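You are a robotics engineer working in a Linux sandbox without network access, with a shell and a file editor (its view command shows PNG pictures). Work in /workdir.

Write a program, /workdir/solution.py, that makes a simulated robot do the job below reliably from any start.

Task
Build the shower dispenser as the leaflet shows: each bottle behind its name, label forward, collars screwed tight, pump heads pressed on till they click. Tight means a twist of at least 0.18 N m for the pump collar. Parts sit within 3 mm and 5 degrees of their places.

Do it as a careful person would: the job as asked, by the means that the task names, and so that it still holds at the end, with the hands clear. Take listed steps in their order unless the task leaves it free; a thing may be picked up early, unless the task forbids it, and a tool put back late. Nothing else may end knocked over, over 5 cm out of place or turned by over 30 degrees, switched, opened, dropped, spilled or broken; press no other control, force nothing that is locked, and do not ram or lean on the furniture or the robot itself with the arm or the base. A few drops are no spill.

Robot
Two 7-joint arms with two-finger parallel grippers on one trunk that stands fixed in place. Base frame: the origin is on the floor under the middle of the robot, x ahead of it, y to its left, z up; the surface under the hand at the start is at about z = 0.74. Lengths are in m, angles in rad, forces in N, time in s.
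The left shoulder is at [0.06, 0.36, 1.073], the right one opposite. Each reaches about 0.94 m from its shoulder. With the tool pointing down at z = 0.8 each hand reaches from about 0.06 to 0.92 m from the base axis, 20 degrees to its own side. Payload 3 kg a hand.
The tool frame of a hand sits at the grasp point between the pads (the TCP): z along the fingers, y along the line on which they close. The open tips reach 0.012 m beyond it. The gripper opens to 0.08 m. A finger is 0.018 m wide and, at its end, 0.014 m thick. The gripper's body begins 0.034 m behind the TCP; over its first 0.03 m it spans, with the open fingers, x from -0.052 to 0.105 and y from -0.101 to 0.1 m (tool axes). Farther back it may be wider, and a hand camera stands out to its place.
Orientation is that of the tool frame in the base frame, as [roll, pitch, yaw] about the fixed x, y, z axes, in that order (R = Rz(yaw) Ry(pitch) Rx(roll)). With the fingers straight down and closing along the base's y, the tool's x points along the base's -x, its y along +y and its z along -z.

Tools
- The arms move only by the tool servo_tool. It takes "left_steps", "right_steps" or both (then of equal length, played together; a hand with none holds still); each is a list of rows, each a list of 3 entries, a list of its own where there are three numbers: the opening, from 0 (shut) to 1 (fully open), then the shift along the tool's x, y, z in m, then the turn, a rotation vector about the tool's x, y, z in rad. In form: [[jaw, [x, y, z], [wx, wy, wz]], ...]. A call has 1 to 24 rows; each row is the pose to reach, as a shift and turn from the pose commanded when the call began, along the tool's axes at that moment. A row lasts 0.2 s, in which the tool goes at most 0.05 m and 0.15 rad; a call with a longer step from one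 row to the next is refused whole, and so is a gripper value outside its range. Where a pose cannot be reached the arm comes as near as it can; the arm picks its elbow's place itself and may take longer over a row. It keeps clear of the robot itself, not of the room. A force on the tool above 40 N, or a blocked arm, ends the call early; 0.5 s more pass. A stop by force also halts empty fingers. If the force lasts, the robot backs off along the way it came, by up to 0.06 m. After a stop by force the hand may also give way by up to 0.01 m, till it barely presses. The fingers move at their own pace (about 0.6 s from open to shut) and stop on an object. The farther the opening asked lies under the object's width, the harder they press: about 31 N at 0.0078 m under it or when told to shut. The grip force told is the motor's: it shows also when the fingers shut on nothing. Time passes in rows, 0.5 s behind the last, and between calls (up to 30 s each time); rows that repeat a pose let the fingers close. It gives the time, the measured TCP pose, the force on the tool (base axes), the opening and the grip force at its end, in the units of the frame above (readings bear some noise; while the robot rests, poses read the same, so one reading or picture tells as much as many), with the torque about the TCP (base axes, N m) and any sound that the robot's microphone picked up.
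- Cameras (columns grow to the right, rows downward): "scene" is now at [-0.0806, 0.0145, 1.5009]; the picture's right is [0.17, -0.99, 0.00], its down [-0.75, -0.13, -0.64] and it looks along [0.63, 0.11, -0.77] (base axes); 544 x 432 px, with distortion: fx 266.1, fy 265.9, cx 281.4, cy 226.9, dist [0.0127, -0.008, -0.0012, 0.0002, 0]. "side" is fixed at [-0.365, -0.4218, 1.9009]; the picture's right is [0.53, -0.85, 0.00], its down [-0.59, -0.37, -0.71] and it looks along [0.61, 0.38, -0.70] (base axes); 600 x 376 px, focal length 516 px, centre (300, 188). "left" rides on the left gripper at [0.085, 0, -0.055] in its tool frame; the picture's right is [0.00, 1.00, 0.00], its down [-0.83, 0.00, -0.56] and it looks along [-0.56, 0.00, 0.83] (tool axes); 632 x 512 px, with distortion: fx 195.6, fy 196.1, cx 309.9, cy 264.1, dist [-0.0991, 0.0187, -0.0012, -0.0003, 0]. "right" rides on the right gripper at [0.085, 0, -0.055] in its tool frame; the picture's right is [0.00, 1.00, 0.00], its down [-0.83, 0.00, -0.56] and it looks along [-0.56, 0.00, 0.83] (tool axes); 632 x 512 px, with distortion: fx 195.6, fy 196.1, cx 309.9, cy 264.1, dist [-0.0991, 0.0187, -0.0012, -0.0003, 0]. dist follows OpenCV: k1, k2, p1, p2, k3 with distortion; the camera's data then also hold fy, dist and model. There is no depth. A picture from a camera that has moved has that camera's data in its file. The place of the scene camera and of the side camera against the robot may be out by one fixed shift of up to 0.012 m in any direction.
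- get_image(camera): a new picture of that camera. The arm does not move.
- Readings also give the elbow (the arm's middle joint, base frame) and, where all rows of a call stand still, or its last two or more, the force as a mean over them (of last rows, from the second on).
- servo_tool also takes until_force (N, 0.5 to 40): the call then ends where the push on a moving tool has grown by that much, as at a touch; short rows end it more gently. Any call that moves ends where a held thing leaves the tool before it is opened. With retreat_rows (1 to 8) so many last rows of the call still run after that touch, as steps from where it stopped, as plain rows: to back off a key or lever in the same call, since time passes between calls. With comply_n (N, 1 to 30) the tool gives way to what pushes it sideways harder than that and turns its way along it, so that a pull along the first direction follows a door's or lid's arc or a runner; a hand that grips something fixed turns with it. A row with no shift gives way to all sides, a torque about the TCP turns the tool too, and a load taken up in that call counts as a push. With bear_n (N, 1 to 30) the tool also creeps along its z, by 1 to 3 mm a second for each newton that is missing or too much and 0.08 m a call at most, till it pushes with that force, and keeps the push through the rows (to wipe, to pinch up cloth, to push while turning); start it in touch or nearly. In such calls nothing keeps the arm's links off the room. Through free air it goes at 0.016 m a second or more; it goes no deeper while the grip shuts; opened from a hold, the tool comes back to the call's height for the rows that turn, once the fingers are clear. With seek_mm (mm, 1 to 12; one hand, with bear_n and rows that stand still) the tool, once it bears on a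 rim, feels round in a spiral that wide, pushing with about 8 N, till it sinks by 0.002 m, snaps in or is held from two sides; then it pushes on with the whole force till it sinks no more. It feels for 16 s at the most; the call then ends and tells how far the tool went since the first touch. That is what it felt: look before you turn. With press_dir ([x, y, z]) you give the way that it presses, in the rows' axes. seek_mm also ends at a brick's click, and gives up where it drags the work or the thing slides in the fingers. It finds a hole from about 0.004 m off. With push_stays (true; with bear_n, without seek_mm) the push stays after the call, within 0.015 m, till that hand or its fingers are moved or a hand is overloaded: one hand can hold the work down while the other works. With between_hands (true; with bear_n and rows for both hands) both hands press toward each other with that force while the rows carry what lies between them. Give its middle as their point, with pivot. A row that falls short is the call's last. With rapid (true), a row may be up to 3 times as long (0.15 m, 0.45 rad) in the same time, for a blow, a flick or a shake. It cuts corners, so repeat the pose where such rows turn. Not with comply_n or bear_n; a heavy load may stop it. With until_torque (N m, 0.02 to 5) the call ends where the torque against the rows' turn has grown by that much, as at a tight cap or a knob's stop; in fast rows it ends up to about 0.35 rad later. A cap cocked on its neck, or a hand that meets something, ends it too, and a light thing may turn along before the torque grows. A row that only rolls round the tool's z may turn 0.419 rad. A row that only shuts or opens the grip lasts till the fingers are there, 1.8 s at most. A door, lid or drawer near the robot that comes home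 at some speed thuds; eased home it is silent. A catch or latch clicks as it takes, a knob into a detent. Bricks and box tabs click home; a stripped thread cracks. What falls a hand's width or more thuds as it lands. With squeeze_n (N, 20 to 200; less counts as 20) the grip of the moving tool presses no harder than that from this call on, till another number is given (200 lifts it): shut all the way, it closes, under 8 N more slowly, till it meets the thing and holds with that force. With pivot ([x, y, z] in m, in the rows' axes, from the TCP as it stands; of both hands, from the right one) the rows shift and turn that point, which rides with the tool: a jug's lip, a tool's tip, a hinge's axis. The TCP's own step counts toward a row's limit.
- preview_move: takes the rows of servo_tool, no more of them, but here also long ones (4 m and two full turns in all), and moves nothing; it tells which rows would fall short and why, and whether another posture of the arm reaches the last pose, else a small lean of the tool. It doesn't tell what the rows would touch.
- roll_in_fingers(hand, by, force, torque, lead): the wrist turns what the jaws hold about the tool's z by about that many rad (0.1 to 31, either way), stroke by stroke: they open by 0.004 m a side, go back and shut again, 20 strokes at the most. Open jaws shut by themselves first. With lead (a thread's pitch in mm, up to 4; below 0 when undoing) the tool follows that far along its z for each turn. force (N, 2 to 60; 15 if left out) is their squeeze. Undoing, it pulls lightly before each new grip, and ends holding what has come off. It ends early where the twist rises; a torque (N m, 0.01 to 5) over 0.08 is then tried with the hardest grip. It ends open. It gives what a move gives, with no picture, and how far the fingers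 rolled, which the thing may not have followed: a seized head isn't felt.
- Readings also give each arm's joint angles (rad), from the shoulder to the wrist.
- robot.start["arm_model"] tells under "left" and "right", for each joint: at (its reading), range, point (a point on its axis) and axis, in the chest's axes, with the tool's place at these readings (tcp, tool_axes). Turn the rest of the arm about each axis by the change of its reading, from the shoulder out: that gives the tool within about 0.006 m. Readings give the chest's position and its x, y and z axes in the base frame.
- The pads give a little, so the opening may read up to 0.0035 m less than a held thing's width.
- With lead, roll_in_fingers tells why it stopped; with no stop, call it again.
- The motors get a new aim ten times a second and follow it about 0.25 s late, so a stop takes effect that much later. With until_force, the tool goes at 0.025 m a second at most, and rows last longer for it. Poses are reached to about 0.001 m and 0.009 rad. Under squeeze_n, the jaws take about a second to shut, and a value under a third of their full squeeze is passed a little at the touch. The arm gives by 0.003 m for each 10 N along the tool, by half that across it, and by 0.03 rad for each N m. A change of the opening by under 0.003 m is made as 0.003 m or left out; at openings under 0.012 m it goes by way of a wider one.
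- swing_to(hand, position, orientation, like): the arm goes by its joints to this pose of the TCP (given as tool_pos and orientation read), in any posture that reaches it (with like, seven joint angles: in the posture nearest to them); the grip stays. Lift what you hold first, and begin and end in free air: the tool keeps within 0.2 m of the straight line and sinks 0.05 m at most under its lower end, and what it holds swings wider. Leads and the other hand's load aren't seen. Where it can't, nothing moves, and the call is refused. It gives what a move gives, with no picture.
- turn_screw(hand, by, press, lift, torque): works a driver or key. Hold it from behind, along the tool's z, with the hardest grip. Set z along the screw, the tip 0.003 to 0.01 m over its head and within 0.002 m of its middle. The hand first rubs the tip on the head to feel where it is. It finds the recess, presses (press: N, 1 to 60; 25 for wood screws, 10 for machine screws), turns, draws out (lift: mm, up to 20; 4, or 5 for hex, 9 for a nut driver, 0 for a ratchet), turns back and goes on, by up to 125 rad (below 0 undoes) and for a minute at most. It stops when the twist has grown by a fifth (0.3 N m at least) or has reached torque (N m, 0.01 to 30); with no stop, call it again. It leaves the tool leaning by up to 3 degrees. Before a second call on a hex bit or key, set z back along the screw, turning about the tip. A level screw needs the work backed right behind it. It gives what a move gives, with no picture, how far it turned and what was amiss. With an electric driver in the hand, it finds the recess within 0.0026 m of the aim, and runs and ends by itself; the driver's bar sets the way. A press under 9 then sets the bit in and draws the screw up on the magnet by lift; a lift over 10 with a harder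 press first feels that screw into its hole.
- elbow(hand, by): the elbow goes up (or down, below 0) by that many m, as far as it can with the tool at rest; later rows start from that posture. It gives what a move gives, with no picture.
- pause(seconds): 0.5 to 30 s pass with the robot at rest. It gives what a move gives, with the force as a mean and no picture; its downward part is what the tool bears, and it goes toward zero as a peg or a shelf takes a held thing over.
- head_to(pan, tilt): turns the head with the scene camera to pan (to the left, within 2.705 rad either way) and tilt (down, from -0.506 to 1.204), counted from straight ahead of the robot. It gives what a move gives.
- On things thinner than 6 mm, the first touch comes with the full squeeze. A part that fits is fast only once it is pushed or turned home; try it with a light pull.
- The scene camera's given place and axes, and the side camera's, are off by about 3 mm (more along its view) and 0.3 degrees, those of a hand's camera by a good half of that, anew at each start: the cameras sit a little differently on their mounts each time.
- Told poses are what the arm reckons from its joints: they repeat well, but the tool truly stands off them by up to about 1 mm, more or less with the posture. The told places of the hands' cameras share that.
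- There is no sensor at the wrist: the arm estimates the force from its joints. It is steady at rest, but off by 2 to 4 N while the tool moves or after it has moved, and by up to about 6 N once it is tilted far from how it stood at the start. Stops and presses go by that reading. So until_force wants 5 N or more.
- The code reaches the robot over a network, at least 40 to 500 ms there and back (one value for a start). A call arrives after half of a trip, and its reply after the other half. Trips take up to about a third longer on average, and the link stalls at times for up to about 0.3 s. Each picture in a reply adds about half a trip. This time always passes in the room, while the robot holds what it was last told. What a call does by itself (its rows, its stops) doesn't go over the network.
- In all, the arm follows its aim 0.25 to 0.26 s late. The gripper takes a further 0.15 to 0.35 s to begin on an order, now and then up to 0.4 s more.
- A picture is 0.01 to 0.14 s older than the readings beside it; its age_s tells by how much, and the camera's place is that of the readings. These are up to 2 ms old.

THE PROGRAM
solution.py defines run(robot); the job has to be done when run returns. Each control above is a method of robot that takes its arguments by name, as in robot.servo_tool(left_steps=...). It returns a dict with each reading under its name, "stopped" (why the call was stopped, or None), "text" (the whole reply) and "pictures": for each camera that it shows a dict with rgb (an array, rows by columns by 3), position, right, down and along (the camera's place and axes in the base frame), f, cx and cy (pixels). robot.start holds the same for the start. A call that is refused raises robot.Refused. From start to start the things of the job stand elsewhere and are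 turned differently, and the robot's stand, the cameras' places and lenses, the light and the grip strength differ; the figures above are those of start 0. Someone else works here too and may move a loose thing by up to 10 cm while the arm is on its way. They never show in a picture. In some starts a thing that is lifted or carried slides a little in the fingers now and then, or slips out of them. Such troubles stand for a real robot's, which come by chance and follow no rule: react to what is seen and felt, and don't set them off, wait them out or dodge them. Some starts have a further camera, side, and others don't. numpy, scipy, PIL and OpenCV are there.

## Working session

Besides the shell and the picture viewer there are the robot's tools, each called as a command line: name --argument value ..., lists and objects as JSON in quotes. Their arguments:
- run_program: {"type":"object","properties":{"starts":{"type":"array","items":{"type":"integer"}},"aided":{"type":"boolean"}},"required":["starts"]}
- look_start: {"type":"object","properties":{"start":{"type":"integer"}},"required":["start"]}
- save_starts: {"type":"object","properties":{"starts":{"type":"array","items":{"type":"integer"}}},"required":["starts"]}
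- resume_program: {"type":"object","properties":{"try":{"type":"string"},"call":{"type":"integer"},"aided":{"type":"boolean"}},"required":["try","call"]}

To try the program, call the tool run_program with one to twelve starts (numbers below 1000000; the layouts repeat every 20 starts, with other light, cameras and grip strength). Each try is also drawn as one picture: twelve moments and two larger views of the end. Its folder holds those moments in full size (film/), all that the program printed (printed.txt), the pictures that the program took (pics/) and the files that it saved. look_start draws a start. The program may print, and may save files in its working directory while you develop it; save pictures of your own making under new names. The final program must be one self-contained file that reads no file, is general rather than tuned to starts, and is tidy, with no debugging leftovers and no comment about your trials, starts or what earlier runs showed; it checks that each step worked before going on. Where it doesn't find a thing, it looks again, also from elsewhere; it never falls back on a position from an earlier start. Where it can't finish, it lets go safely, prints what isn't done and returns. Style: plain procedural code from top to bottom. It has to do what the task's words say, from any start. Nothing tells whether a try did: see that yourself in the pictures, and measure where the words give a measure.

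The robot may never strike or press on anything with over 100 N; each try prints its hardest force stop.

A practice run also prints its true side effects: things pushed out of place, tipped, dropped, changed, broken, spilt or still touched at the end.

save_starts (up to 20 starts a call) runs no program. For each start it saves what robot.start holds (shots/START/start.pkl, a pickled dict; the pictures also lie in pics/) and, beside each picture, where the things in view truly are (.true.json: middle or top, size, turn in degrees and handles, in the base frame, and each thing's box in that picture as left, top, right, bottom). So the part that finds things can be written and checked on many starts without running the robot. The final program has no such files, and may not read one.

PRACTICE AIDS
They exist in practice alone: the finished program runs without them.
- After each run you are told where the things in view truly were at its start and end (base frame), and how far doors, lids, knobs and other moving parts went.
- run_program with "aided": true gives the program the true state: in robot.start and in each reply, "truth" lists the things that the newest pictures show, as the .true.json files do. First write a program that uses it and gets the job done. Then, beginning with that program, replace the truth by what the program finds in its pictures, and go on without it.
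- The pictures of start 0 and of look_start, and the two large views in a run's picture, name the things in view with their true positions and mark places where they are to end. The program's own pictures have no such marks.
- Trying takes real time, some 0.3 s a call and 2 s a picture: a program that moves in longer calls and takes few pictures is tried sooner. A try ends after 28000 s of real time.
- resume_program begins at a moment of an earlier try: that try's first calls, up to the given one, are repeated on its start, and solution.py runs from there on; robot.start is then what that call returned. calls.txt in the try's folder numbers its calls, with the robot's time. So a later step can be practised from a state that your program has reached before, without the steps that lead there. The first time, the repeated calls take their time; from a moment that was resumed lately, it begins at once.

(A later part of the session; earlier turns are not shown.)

View /workdir/tmp/m0.png

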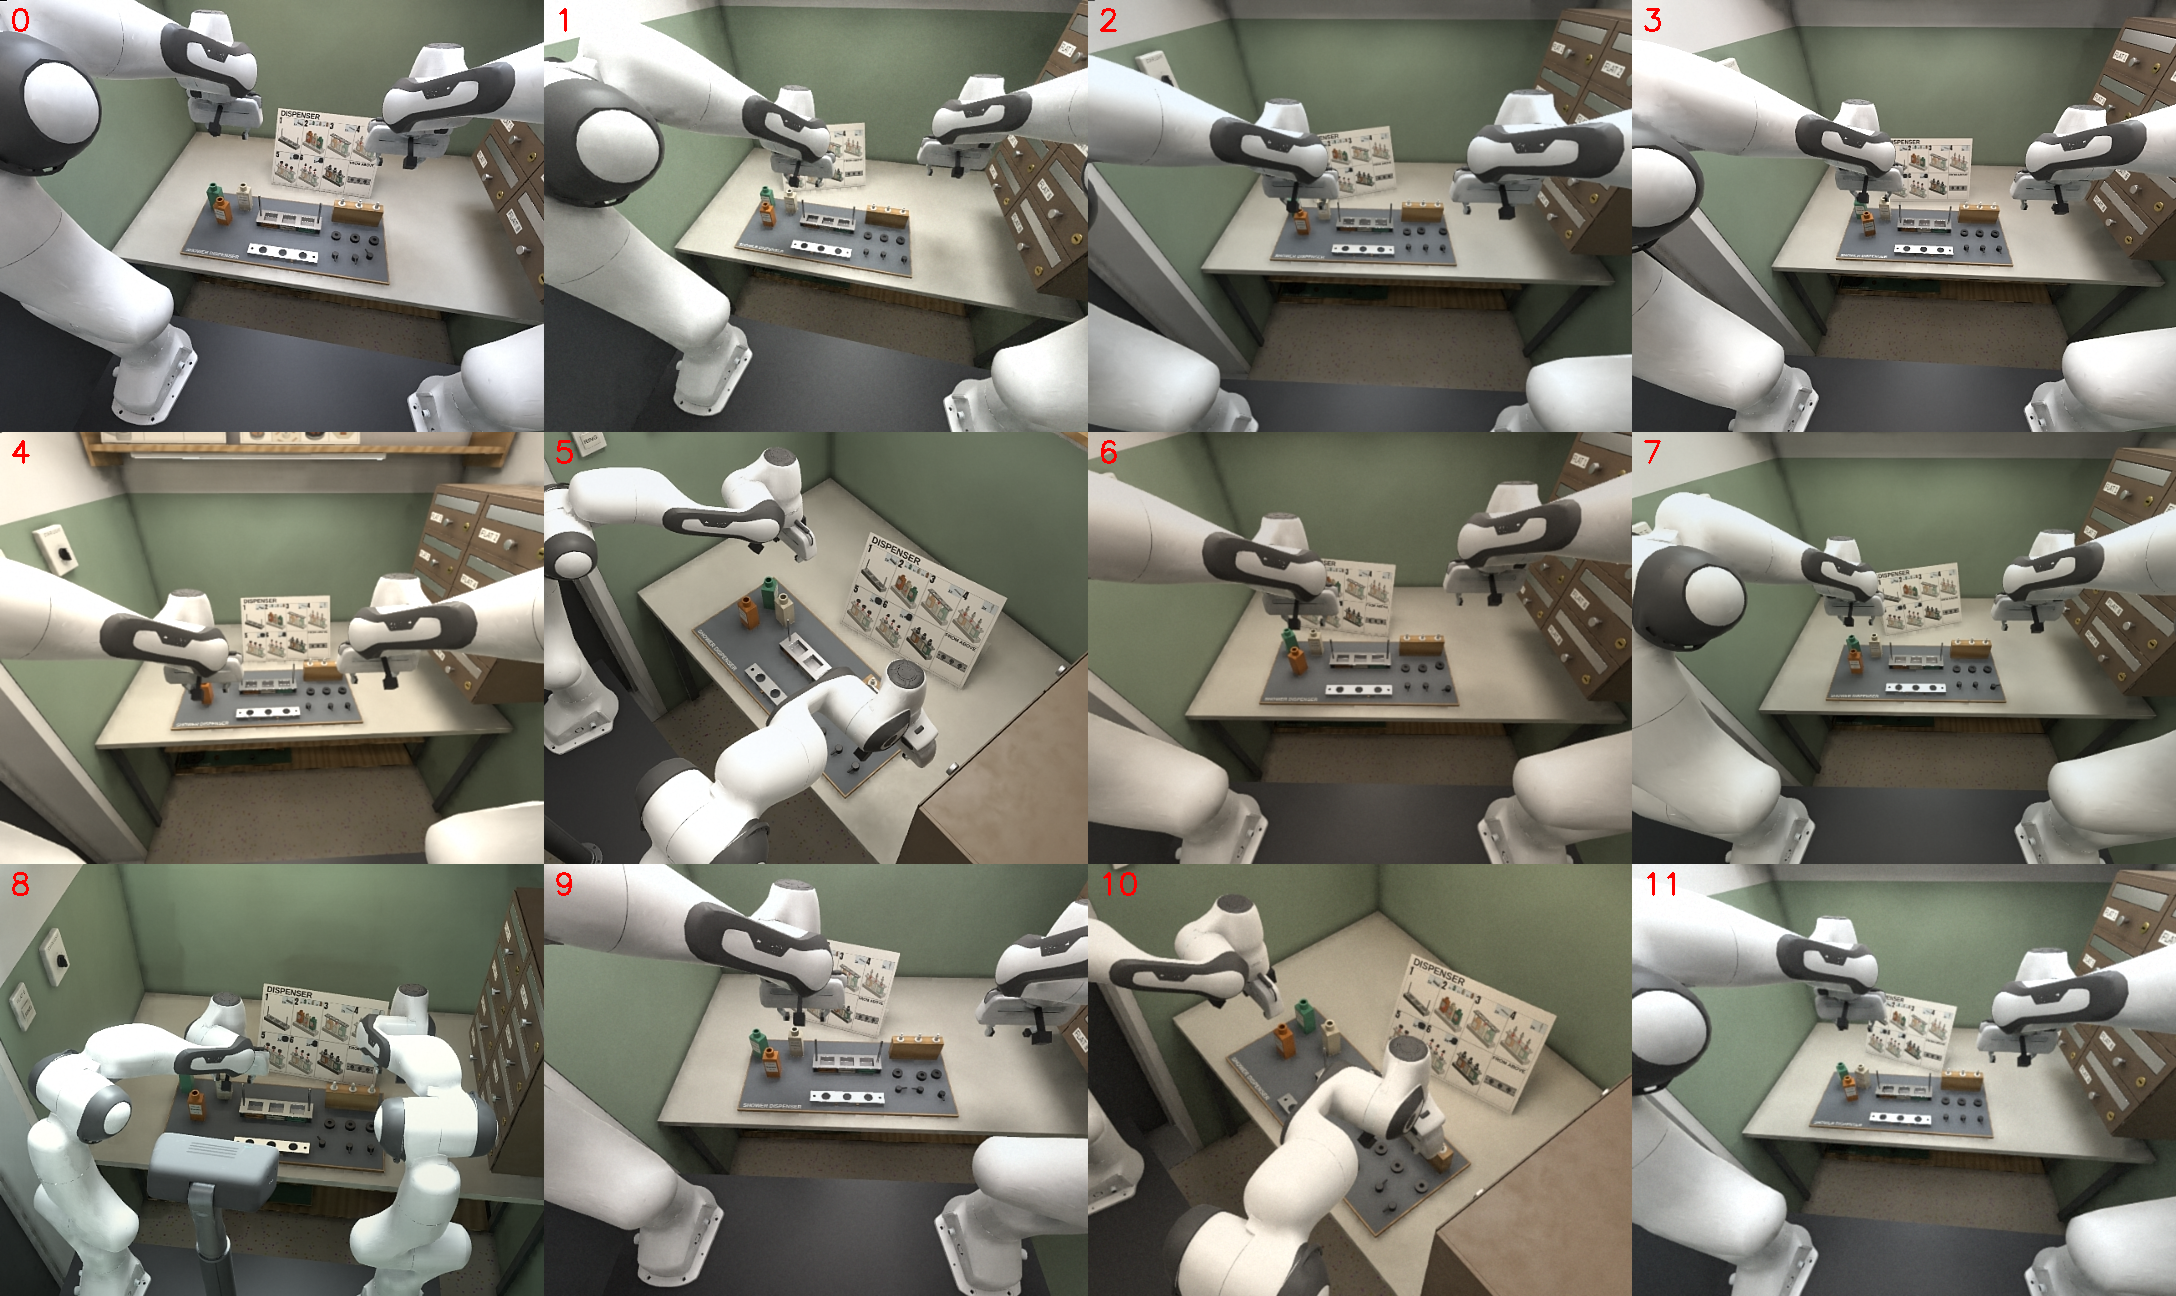

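View /workdir/tmp/m12.png

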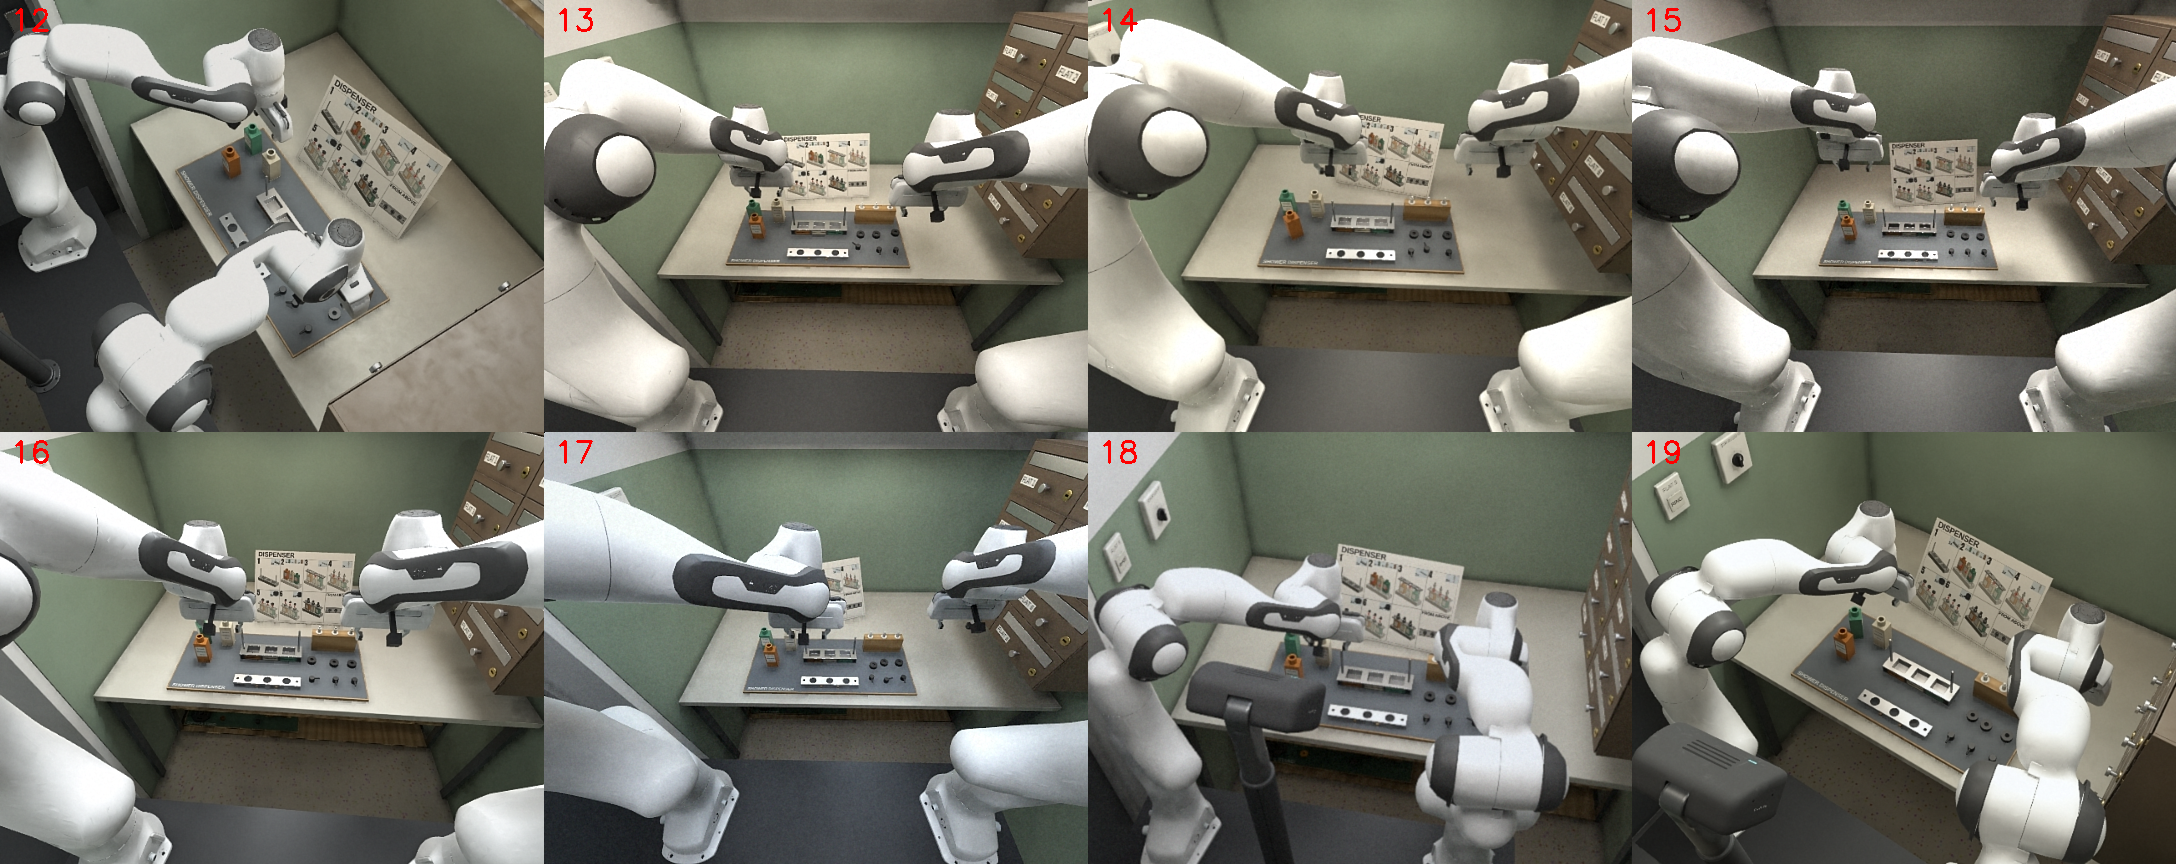

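```bash
cd /workdir; grep -o '{"name": "dispenser caddy[^}]*}' shots/13/pics/*.true.json shots/14/pics/*.true.json
cat > tmp/base.py <<'E'
import numpy as np, cv2, json, pickle
from scipy.spatial.transform import Rotation as Rot
DOWN=np.diag([-1.,1.,-1.])
def Rz(a): return Rot.from_euler('z',a).as_matrix()
def Ry(a): return Rot.from_euler('y',a).as_matrix()
def Rx(a): return Rot.from_euler('x',a).as_matrix()
S={}
def note(r):
    S['r']=r
    return r
def pose(h):
    r=S['r']
    return np.array(r[h+'_tool_pos']),Rot.from_euler('xyz',r[h+'_orientation']).as_matrix()
def go(robot,h,p,R=None,jaw=None,step=0.04,**kw):
    if jaw is not None: S[h+'jaw']=jaw
    jaw=S.get(h+'jaw',1.0)
    for it in range(4):
        p0,R0=pose(h)
        if R is None: R=R0
        d=R0.T@(np.array(p)-p0); w=Rot.from_matrix(R0.T@R).as_rotvec()
        n=max(1,int(np.ceil(max(np.linalg.norm(d)/step,np.linalg.norm(w)/0.14))))
        rows=[[jaw,(d*(i+1)/n).tolist(),(w*(i+1)/n).tolist()] for i in range(min(n,24))]
        r=note(robot.servo_tool(**{h+'_steps':rows},**kw))
        if r['stopped']: print('STOP',r['stopped']); break
        if n<=24: break
    return r
def look(robot,cam,name=None):
    r=robot.get_image(camera=cam)
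    p=r['pictures'][cam]
    if name: pickle.dump(p,open(name+'.pkl','wb'))
    return p
E
cat tmp/base.py > solution.py; cat >> solution.py <<'E'
def run(robot):
    note(robot.start)
    C=np.array([0.56,0.10,0])
    r=go(robot,'right',[0.55,-0.28,1.05],DOWN)
    print(r['text']); print(r.keys()); print(r['pictures'].keys())
    # leaflet
    r=go(robot,'left',[0.60,0.12,1.02],Ry(-0.45)@DOWN)
    r=robot.get_image(camera='left'); print(r['text']); print(r.keys())
    for y,z,x in [(0.19,0.95,0.70),(0.10,0.95,0.70),(0.0,0.95,0.70)]:
        go(robot,'left',[x,y,z],Ry(-0.35)@DOWN)
        look(robot,'left')
    go(robot,'left',[0.56,0.10,0.95],DOWN); look(robot,'left')
    go(robot,'left',[0.47,0.10,0.84],DOWN); look(robot,'left')
    go(robot,'left',[0.42,0.10,0.82],DOWN); look(robot,'left')
    go(robot,'left',[0.47,0.30,0.92],DOWN); look(robot,'left')
    go(robot,'right',[0.62,-0.14,0.92],DOWN); look(robot,'right')
    go(robot,'right',[0.53,-0.14,0.88],DOWN); look(robot,'right')
    go(robot,'right',[0.53,-0.14,0.80],DOWN); look(robot,'right')
    go(robot,'right',[0.44,-0.14,0.80],DOWN); look(robot,'right')
    look(robot,'scene')
E
```

```text
shots/13/pics/000_left.true.json:{"name": "dispenser caddy", "centre": [0.71, 0.05, 0.817], "size": [0.236, 0.062, 0.131], "yaw": -90.0, "tilt": 0, "foot_top_z": [0.752, 0.883], "box": [96, 228, 277, 297]}
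shots/13/pics/000_right.true.json:{"name": "dispenser caddy", "centre": [0.71, 0.05, 0.817], "size": [0.236, 0.062, 0.131], "yaw": -90.0, "tilt": 0, "foot_top_z": [0.752, 0.883], "box": [387, 277, 522, 337]}
shots/13/pics/000_scene.true.json:{"name": "dispenser caddy", "centre": [0.71, 0.05, 0.817], "size": [0.236, 0.062, 0.131], "yaw": -90.0, "tilt": 0, "foot_top_z": [0.752, 0.883], "box": [247, 206, 303, 235]}
shots/14/pics/000_left.true.json:{"name": "dispenser caddy", "centre": [0.61, 0.05, 0.817], "size": [0.236, 0.062, 0.131], "yaw": -90.0, "tilt": 0, "foot_top_z": [0.752, 0.883], "box": [122, 169, 336, 231]}
shots/14/pics/000_right.true.json:{"name": "dispenser caddy", "centre": [0.61, 0.05, 0.817], "size": [0.236, 0.062, 0.131], "yaw": -90.0, "tilt": 0, "foot_top_z": [0.752, 0.883], "box": [434, 193, 649, 245]}
shots/14/pics/000_scene.true.json:{"name": "dispenser caddy", "centre": [0.61, 0.05, 0.817], "size": [0.236, 0.062, 0.131], "yaw": -90.0, "tilt": 0, "foot_top_z": [0.752, 0.883], "box": [242, 200, 306, 234]}
```

look_start --start 10

```text
time: 0.0
left_tool_pos: [0.5308, 0.323, 1.0893]
left_orientation: [3.142, 0.0, -3.141]
left_contact_force: [0.0, 0.0, 0.0]
left_wrist_torque: [0.0, 0.0, 0.0]
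left_opening: 0.08
left_grip_force: 0.0
left_joint angles: [0.005, -0.239, 0.07, 2.288, 0.019, 1.093, 0.065]
left_elbow: [0.0649, 0.3541, 1.3999]
right_tool_pos: [0.5833, -0.1444, 1.048]
right_orientation: [3.141, 0.0, 3.142]
right_contact_force: [0.0, 0.0, 0.0]
right_wrist_torque: [0.0, 0.0, 0.0]
right_opening: 0.08
right_grip_force: 0.0
right_joint angles: [0.305, 0.075, 0.087, 2.035, -0.007, 1.031, 0.396]
right_elbow: [0.1589, -0.3209, 1.3819]
chest position: [-0.0001, -0.0, 1.073]
chest axes: [[1.0, 0.0, 0.0], [0.0, 1.0, 0.0], [0.0, 0.0, 1.0]]
pictures: runs/002_start10/pics/000_scene.png, runs/002_start10/pics/000_right.png, runs/002_start10/pics/000_left.png
```

run_program --starts '[0]' --aided true

```text
start 0: the program ran to its end; ended at 24 s after 26 calls; force stops 0; side effects: none; picture: runs/003_start0/film.png
truly, at the start (base frame, m): locking bar middle [0.42, 0.1, 0.764], turned -90.0 degrees; square shampoo bottle middle [0.534, 0.339, 0.81], turned -100.0 degrees; dispenser pump middle [0.62, -0.08, 0.808], turned -90.0 degrees; square conditioner bottle middle [0.62, 0.28, 0.81], turned -90.0 degrees; dispenser pump middle [0.62, -0.14, 0.808], turned -90.0 degrees; square shower gel bottle middle [0.602, 0.388, 0.81], turned 88.0 degrees; dispenser pump middle [0.62, -0.2, 0.808], turned -90.0 degrees; pump collar middle [0.53, -0.075, 0.759], turned -90.0 degrees; pump head middle [0.436, -0.075, 0.761], turned -90.0 degrees; pump collar middle [0.53, -0.141, 0.759], turned -90.0 degrees; pump head middle [0.436, -0.141, 0.761], turned -90.0 degrees; pump collar middle [0.53, -0.207, 0.759], turned -90.0 degrees; pump head middle [0.467, -0.184, 0.761], turned 123.0 degrees; letter flap of flat 7 middle [0.662, -0.496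, 1.04], turned to -0.0 degrees (shut 0.0, open 80.0); letter box door of flat 7 middle [0.662, -0.496, 1.007], turned to 0.0 degrees (shut 0.0, open 88.0); letter box lock of flat 7 middle [0.562, -0.51, 0.99], turned to 0.0 degrees (shut 0.0, open 90.0)
truly, at the end (base frame, m): locking bar middle [0.42, 0.1, 0.764], turned -90.0 degrees; square shampoo bottle middle [0.534, 0.339, 0.81], turned -100.0 degrees; dispenser pump middle [0.62, -0.08, 0.808], turned -90.0 degrees; square conditioner bottle middle [0.62, 0.28, 0.81], turned -90.0 degrees; dispenser pump middle [0.62, -0.14, 0.808], turned -90.0 degrees; square shower gel bottle middle [0.602, 0.388, 0.81], turned 88.0 degrees; pump collar middle [0.53, -0.075, 0.759], turned -90.0 degrees; pump head middle [0.436, -0.075, 0.761], turned -90.0 degrees; pump collar middle [0.53, -0.141, 0.759], turned -90.0 degrees; pump head middle [0.436, -0.141, 0.761], turned -90.0 degrees; pump collar middle [0.53, -0.207, 0.759], turned -90.0 degrees; pump head middle [0.467, -0.184, 0.761], turned 123.0 degrees; grey work board middle [0.53, 0.1, 0.786], turned -90.0 degrees; dispenser caddy middle [0.56, 0.1, 0.817], turned -90.0 degrees; letter box door of flat 8 middle [0.392, -0.496, 1.007], turned to 0.0 degrees (shut 0.0, open 88.0); letter flap of flat 8 middle [0.392, -0.496, 1.04], turned to -0.0 degrees (shut 0.0, open 80.0)
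truly, parts that move: letter flap of flat 7 turns from 0 (shut) to 80 (open) degrees: -0 at the start, -0 to -0 on the way, -0 at the end; letter box door of flat 7 turns from 0 (shut) to 88 (open) degrees: 0 at the start, 0 to 0 on the way, 0 at the end; letter box lock of flat 7 turns from 0 (shut) to 90 (open) degrees: 0 at the start, 0 to 0 on the way, 0 at the end; letter box lock of flat 5 turns from 0 (shut) to 90 (open) degrees: 0 at the start, 0 to 0 on the way, 0 at the end; letter box door of flat 8 turns from 0 (shut) to 88 (open) degrees: 0 at the start, 0 to 0 on the way, 0 at the end; letter flap of flat 8 turns from 0 (shut) to 80 (open) degrees: -0 at the start, -0 to -0 on the way, -0 at the end
time: 1.3
left_tool_pos: [0.5954, 0.2896, 1.0841]
left_orientation: [-3.142, 0.0, -3.142]
left_contact_force: [-0.4, 0.6, -1.7]
left_wrist_torque: [-0.08, -0.07, 0.06]
left_opening: 0.08
left_grip_force: 0.1
left_joint angles: [0.084, -0.031, 0.047, 2.072, 0.002, 1.101, 0.129]
left_elbow: [0.132, 0.35, 1.391]
right_tool_pos: [0.5493, -0.2795, 1.05]
right_orientation: [3.14, 0.002, -3.142]
right_contact_force: [-0.4, 0.4, 0.8]
right_wrist_torque: [0.03, -0.11, -0.15]
right_opening: 0.08
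right_grip_force: 0.1
right_joint angles: [0.152, -0.131, 0.009, 2.278, 0.003, 0.991, 0.159]
right_elbow: [0.1002, -0.353, 1.3971]
right joints allow a turn about the tool's z of: [1.92, -3.84]
chest position: [0.0002, 0.0, 1.0729]
chest axes: [[1.0, 0.0, 0.0], [0.0, 1.0, -0.0001], [0.0, 0.0001, 1.0]]
head pan, tilt: [0.173, 0.873]
dict_keys(['stopped', 'text', 'time', 'left_tool_pos', 'left_orientation', 'left_contact_force', 'left_wrist_torque', 'left_opening', 'left_grip_force', 'left_joint angles', 'left_elbow', 'right_tool_pos', 'right_orientation', 'right_contact_force', 'right_wrist_torque', 'right_opening', 'right_grip_force', 'right_joint angles', 'right_elbow', "right joints allow a turn about the tool's z of", 'chest position', 'chest axes', 'head pan, tilt', 'truth', 'pictures'])
dict_keys([])
taken
dict_keys(['stopped', 'text', 'taken', 'truth', 'pictures'])
```

```bash
cd /workdir; ls -R runs/003_start0; cat runs/003_start0/calls.txt; cat runs/003_start0/pics/*left.json | head -c 1500
```

```text
runs/003_start0:
calls.txt
film
film.png
pics
printed.txt
solution.py

runs/003_start0/film:
00_0s.png
01_5s.png
02_5s.png
03_10s.png
04_10s.png
05_16s.png
06_16s.png
07_21s.png
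08_21s.png
09_23s.png
10_23s.png
11_24s.png

runs/003_start0/pics:
000_left.json
000_left.png
000_right.json
000_right.png
000_scene.json
000_scene.png
000_side.json
000_side.png
003_left.json
003_left.png
005_left.json
005_left.png
008_left.json
008_left.png
010_left.json
010_left.png
013_left.json
013_left.png
015_left.json
015_left.png
017_left.json
017_left.png
020_left.json
020_left.png
022_right.json
022_right.png
024_right.json
024_right.png
027_right.json
027_right.png
029_right.json
029_right.png
030_scene.json
030_scene.png
1 1.3 s servo_tool
2 2.9 s servo_tool
3 3.1 s get_image
4 4.8 s servo_tool
5 5.0 s get_image
6 6.4 s servo_tool
7 6.6 s get_image
8 7.9 s servo_tool
9 8.1 s get_image
10 10.1 s servo_tool
11 10.4 s get_image
12 11.9 s servo_tool
13 12.1 s get_image
14 13.3 s servo_tool
15 13.4 s get_image
16 16.1 s servo_tool
17 16.3 s get_image
18 18.2 s servo_tool
19 18.4 s get_image
20 19.7 s servo_tool
21 19.9 s get_image
22 21.4 s servo_tool
23 21.6 s get_image
24 22.9 s servo_tool
25 23.1 s get_image
26 23.4 s get_image
{"position": [0.5109, 0.289, 1.1382], "right": [0.0014, 1.0, 0.0007], "down": [0.8266, -0.0015, 0.5628], "along": [0.5628, -0.0003, -0.8266], "f": 195.6, "cx": 309.9, "cy": 264.1, "fy": 196.1, "dist": [-0.0991, 0.0187, -0.0012, -0.0003, 0], "model": "radial", "age_s": 0.028}{"position": [0.5005, 0.1192, 1.0315], "right": [0.0025, 1.0, 0.0006], "down": [0.4974, -0.0017, 0.8676], "along": [0.8676, -0.0018, -0.4974], "f": 195.6, "cx": 309.9, "cy": 264.1, "fy": 196.1, "dist": [-0.0991, 0.0187, -0.0012, -0.0003, 0], "model": "radial", "age_s": 0.032}{"position": [0.6018, 0.1904, 0.9711], "right": [0.0002, 1.0, 0.0], "down": [0.5868, -0.0001, 0.8097], "along": [0.8097, -0.0002, -0.5868], "f": 195.6, "cx": 309.9, "cy": 264.1, "fy": 196.1, "dist":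 [-0.0991, 0.0187, -0.0012, -0.0003, 0], "model": "radial", "age_s": 0.025}{"position": [0.6015, 0.0978, 0.9725], "right": [0.0004, 1.0, 0.0009], "down": [0.587, -0.0009, 0.8096], "along": [0.8096, 0.0003, -0.587], "f": 195.6, "cx": 309.9, "cy": 264.1, "fy": 196.1, "dist": [-0.0991, 0.0187, -0.0012, -0.0003, 0], "model": "radial", "age_s": 0.029}{"position": [0.6018, -0.0008, 0.9715], "right": [0.0, 1.0, 0.0026], "down": [0.58, -0.0021, 0.8147], "along": [0.8147, 0.0015, -0.58], "f": 195.6, "cx": 309.9, "cy": 264.1, "fy": 196.1, "dist": [-0.0991, 0.0187, -0.0012, -0.0003, 0], "model": "radial", "age_s": 0.036}{"position": [0.4757, 0.1009, 1.0038], "right": [0.0086, 0.9999, -0.0095], "down": [0.825, -0.0018, 0.5653], "along": [0.5652, -0.0127
```

View /workdir/runs/003_start0/film.png

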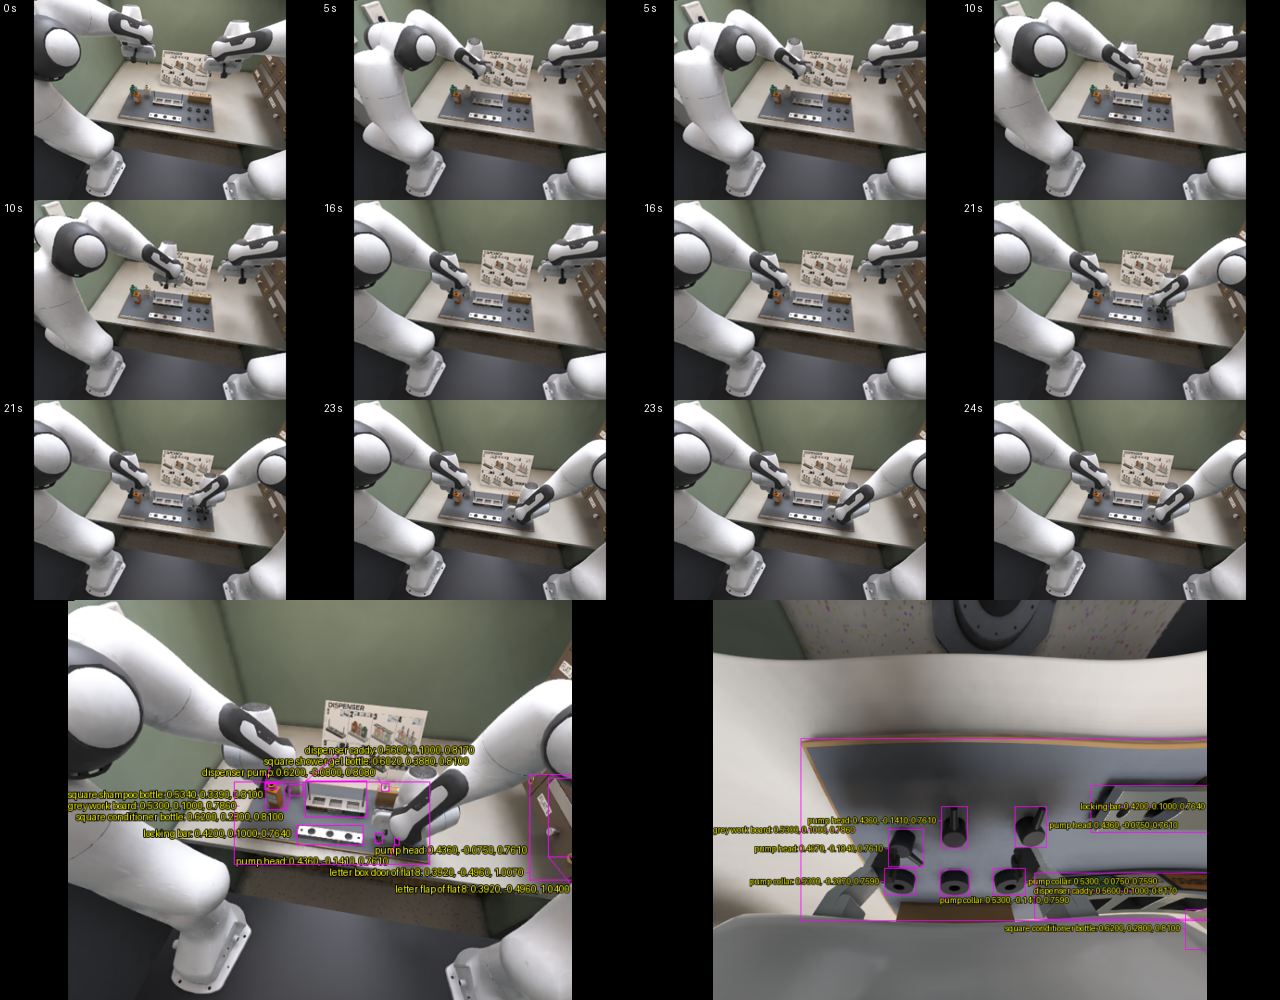

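```bash
cd /workdir; cat > tmp/up.py <<'E'
import sys,cv2,numpy as np
# up.py out scale cols file[:x0,y0,x1,y1] ...   (rotates by 180)
out=sys.argv[1]; sc=float(sys.argv[2]); cols=int(sys.argv[3]); ims=[]
for a in sys.argv[4:]:
    f,_,b=a.partition(':')
    im=cv2.imread(f)
    if b:
        x0,y0,x1,y1=map(int,b.split(',')); im=im[y0:y1,x0:x1]
    if 'scene' not in f and 'side' not in f and 'film' not in f: im=im[::-1,::-1]
    im=cv2.resize(im,None,fx=sc,fy=sc,interpolation=cv2.INTER_CUBIC)
    cv2.putText(im,f.split('/')[-1],(5,15),0,0.5,(0,255,255),1)
    ims.append(im)
H=max(i.shape[0] for i in ims); W=max(i.shape[1] for i in ims)
ims=[cv2.copyMakeBorder(i,0,H-i.shape[0],0,W-i.shape[1],0) for i in ims]
while len(ims)%cols: ims.append(np.zeros_like(ims[0]))
cv2.imwrite(out,np.vstack([np.hstack(ims[i:i+cols]) for i in range(0,len(ims),cols)]))
E
P=runs/003_start0/pics
python3 tmp/up.py tmp/a.png 3 1 $P/008_left.png:60,60,560,420
python3 tmp/up.py tmp/b.png 1.6 2 $P/013_left.png:0,0,632,420 $P/015_left.png:0,0,632,420 $P/017_left.png:0,0,632,420 $P/020_left.png:0,0,632,420
python3 tmp/up.py tmp/c.png 1.6 2 $P/022_right.png:0,0,632,420 $P/024_right.png:0,0,632,420 $P/027_right.png:0,0,632,420 $P/029_right.png:0,0,632,420
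```

```text
(no output)
```

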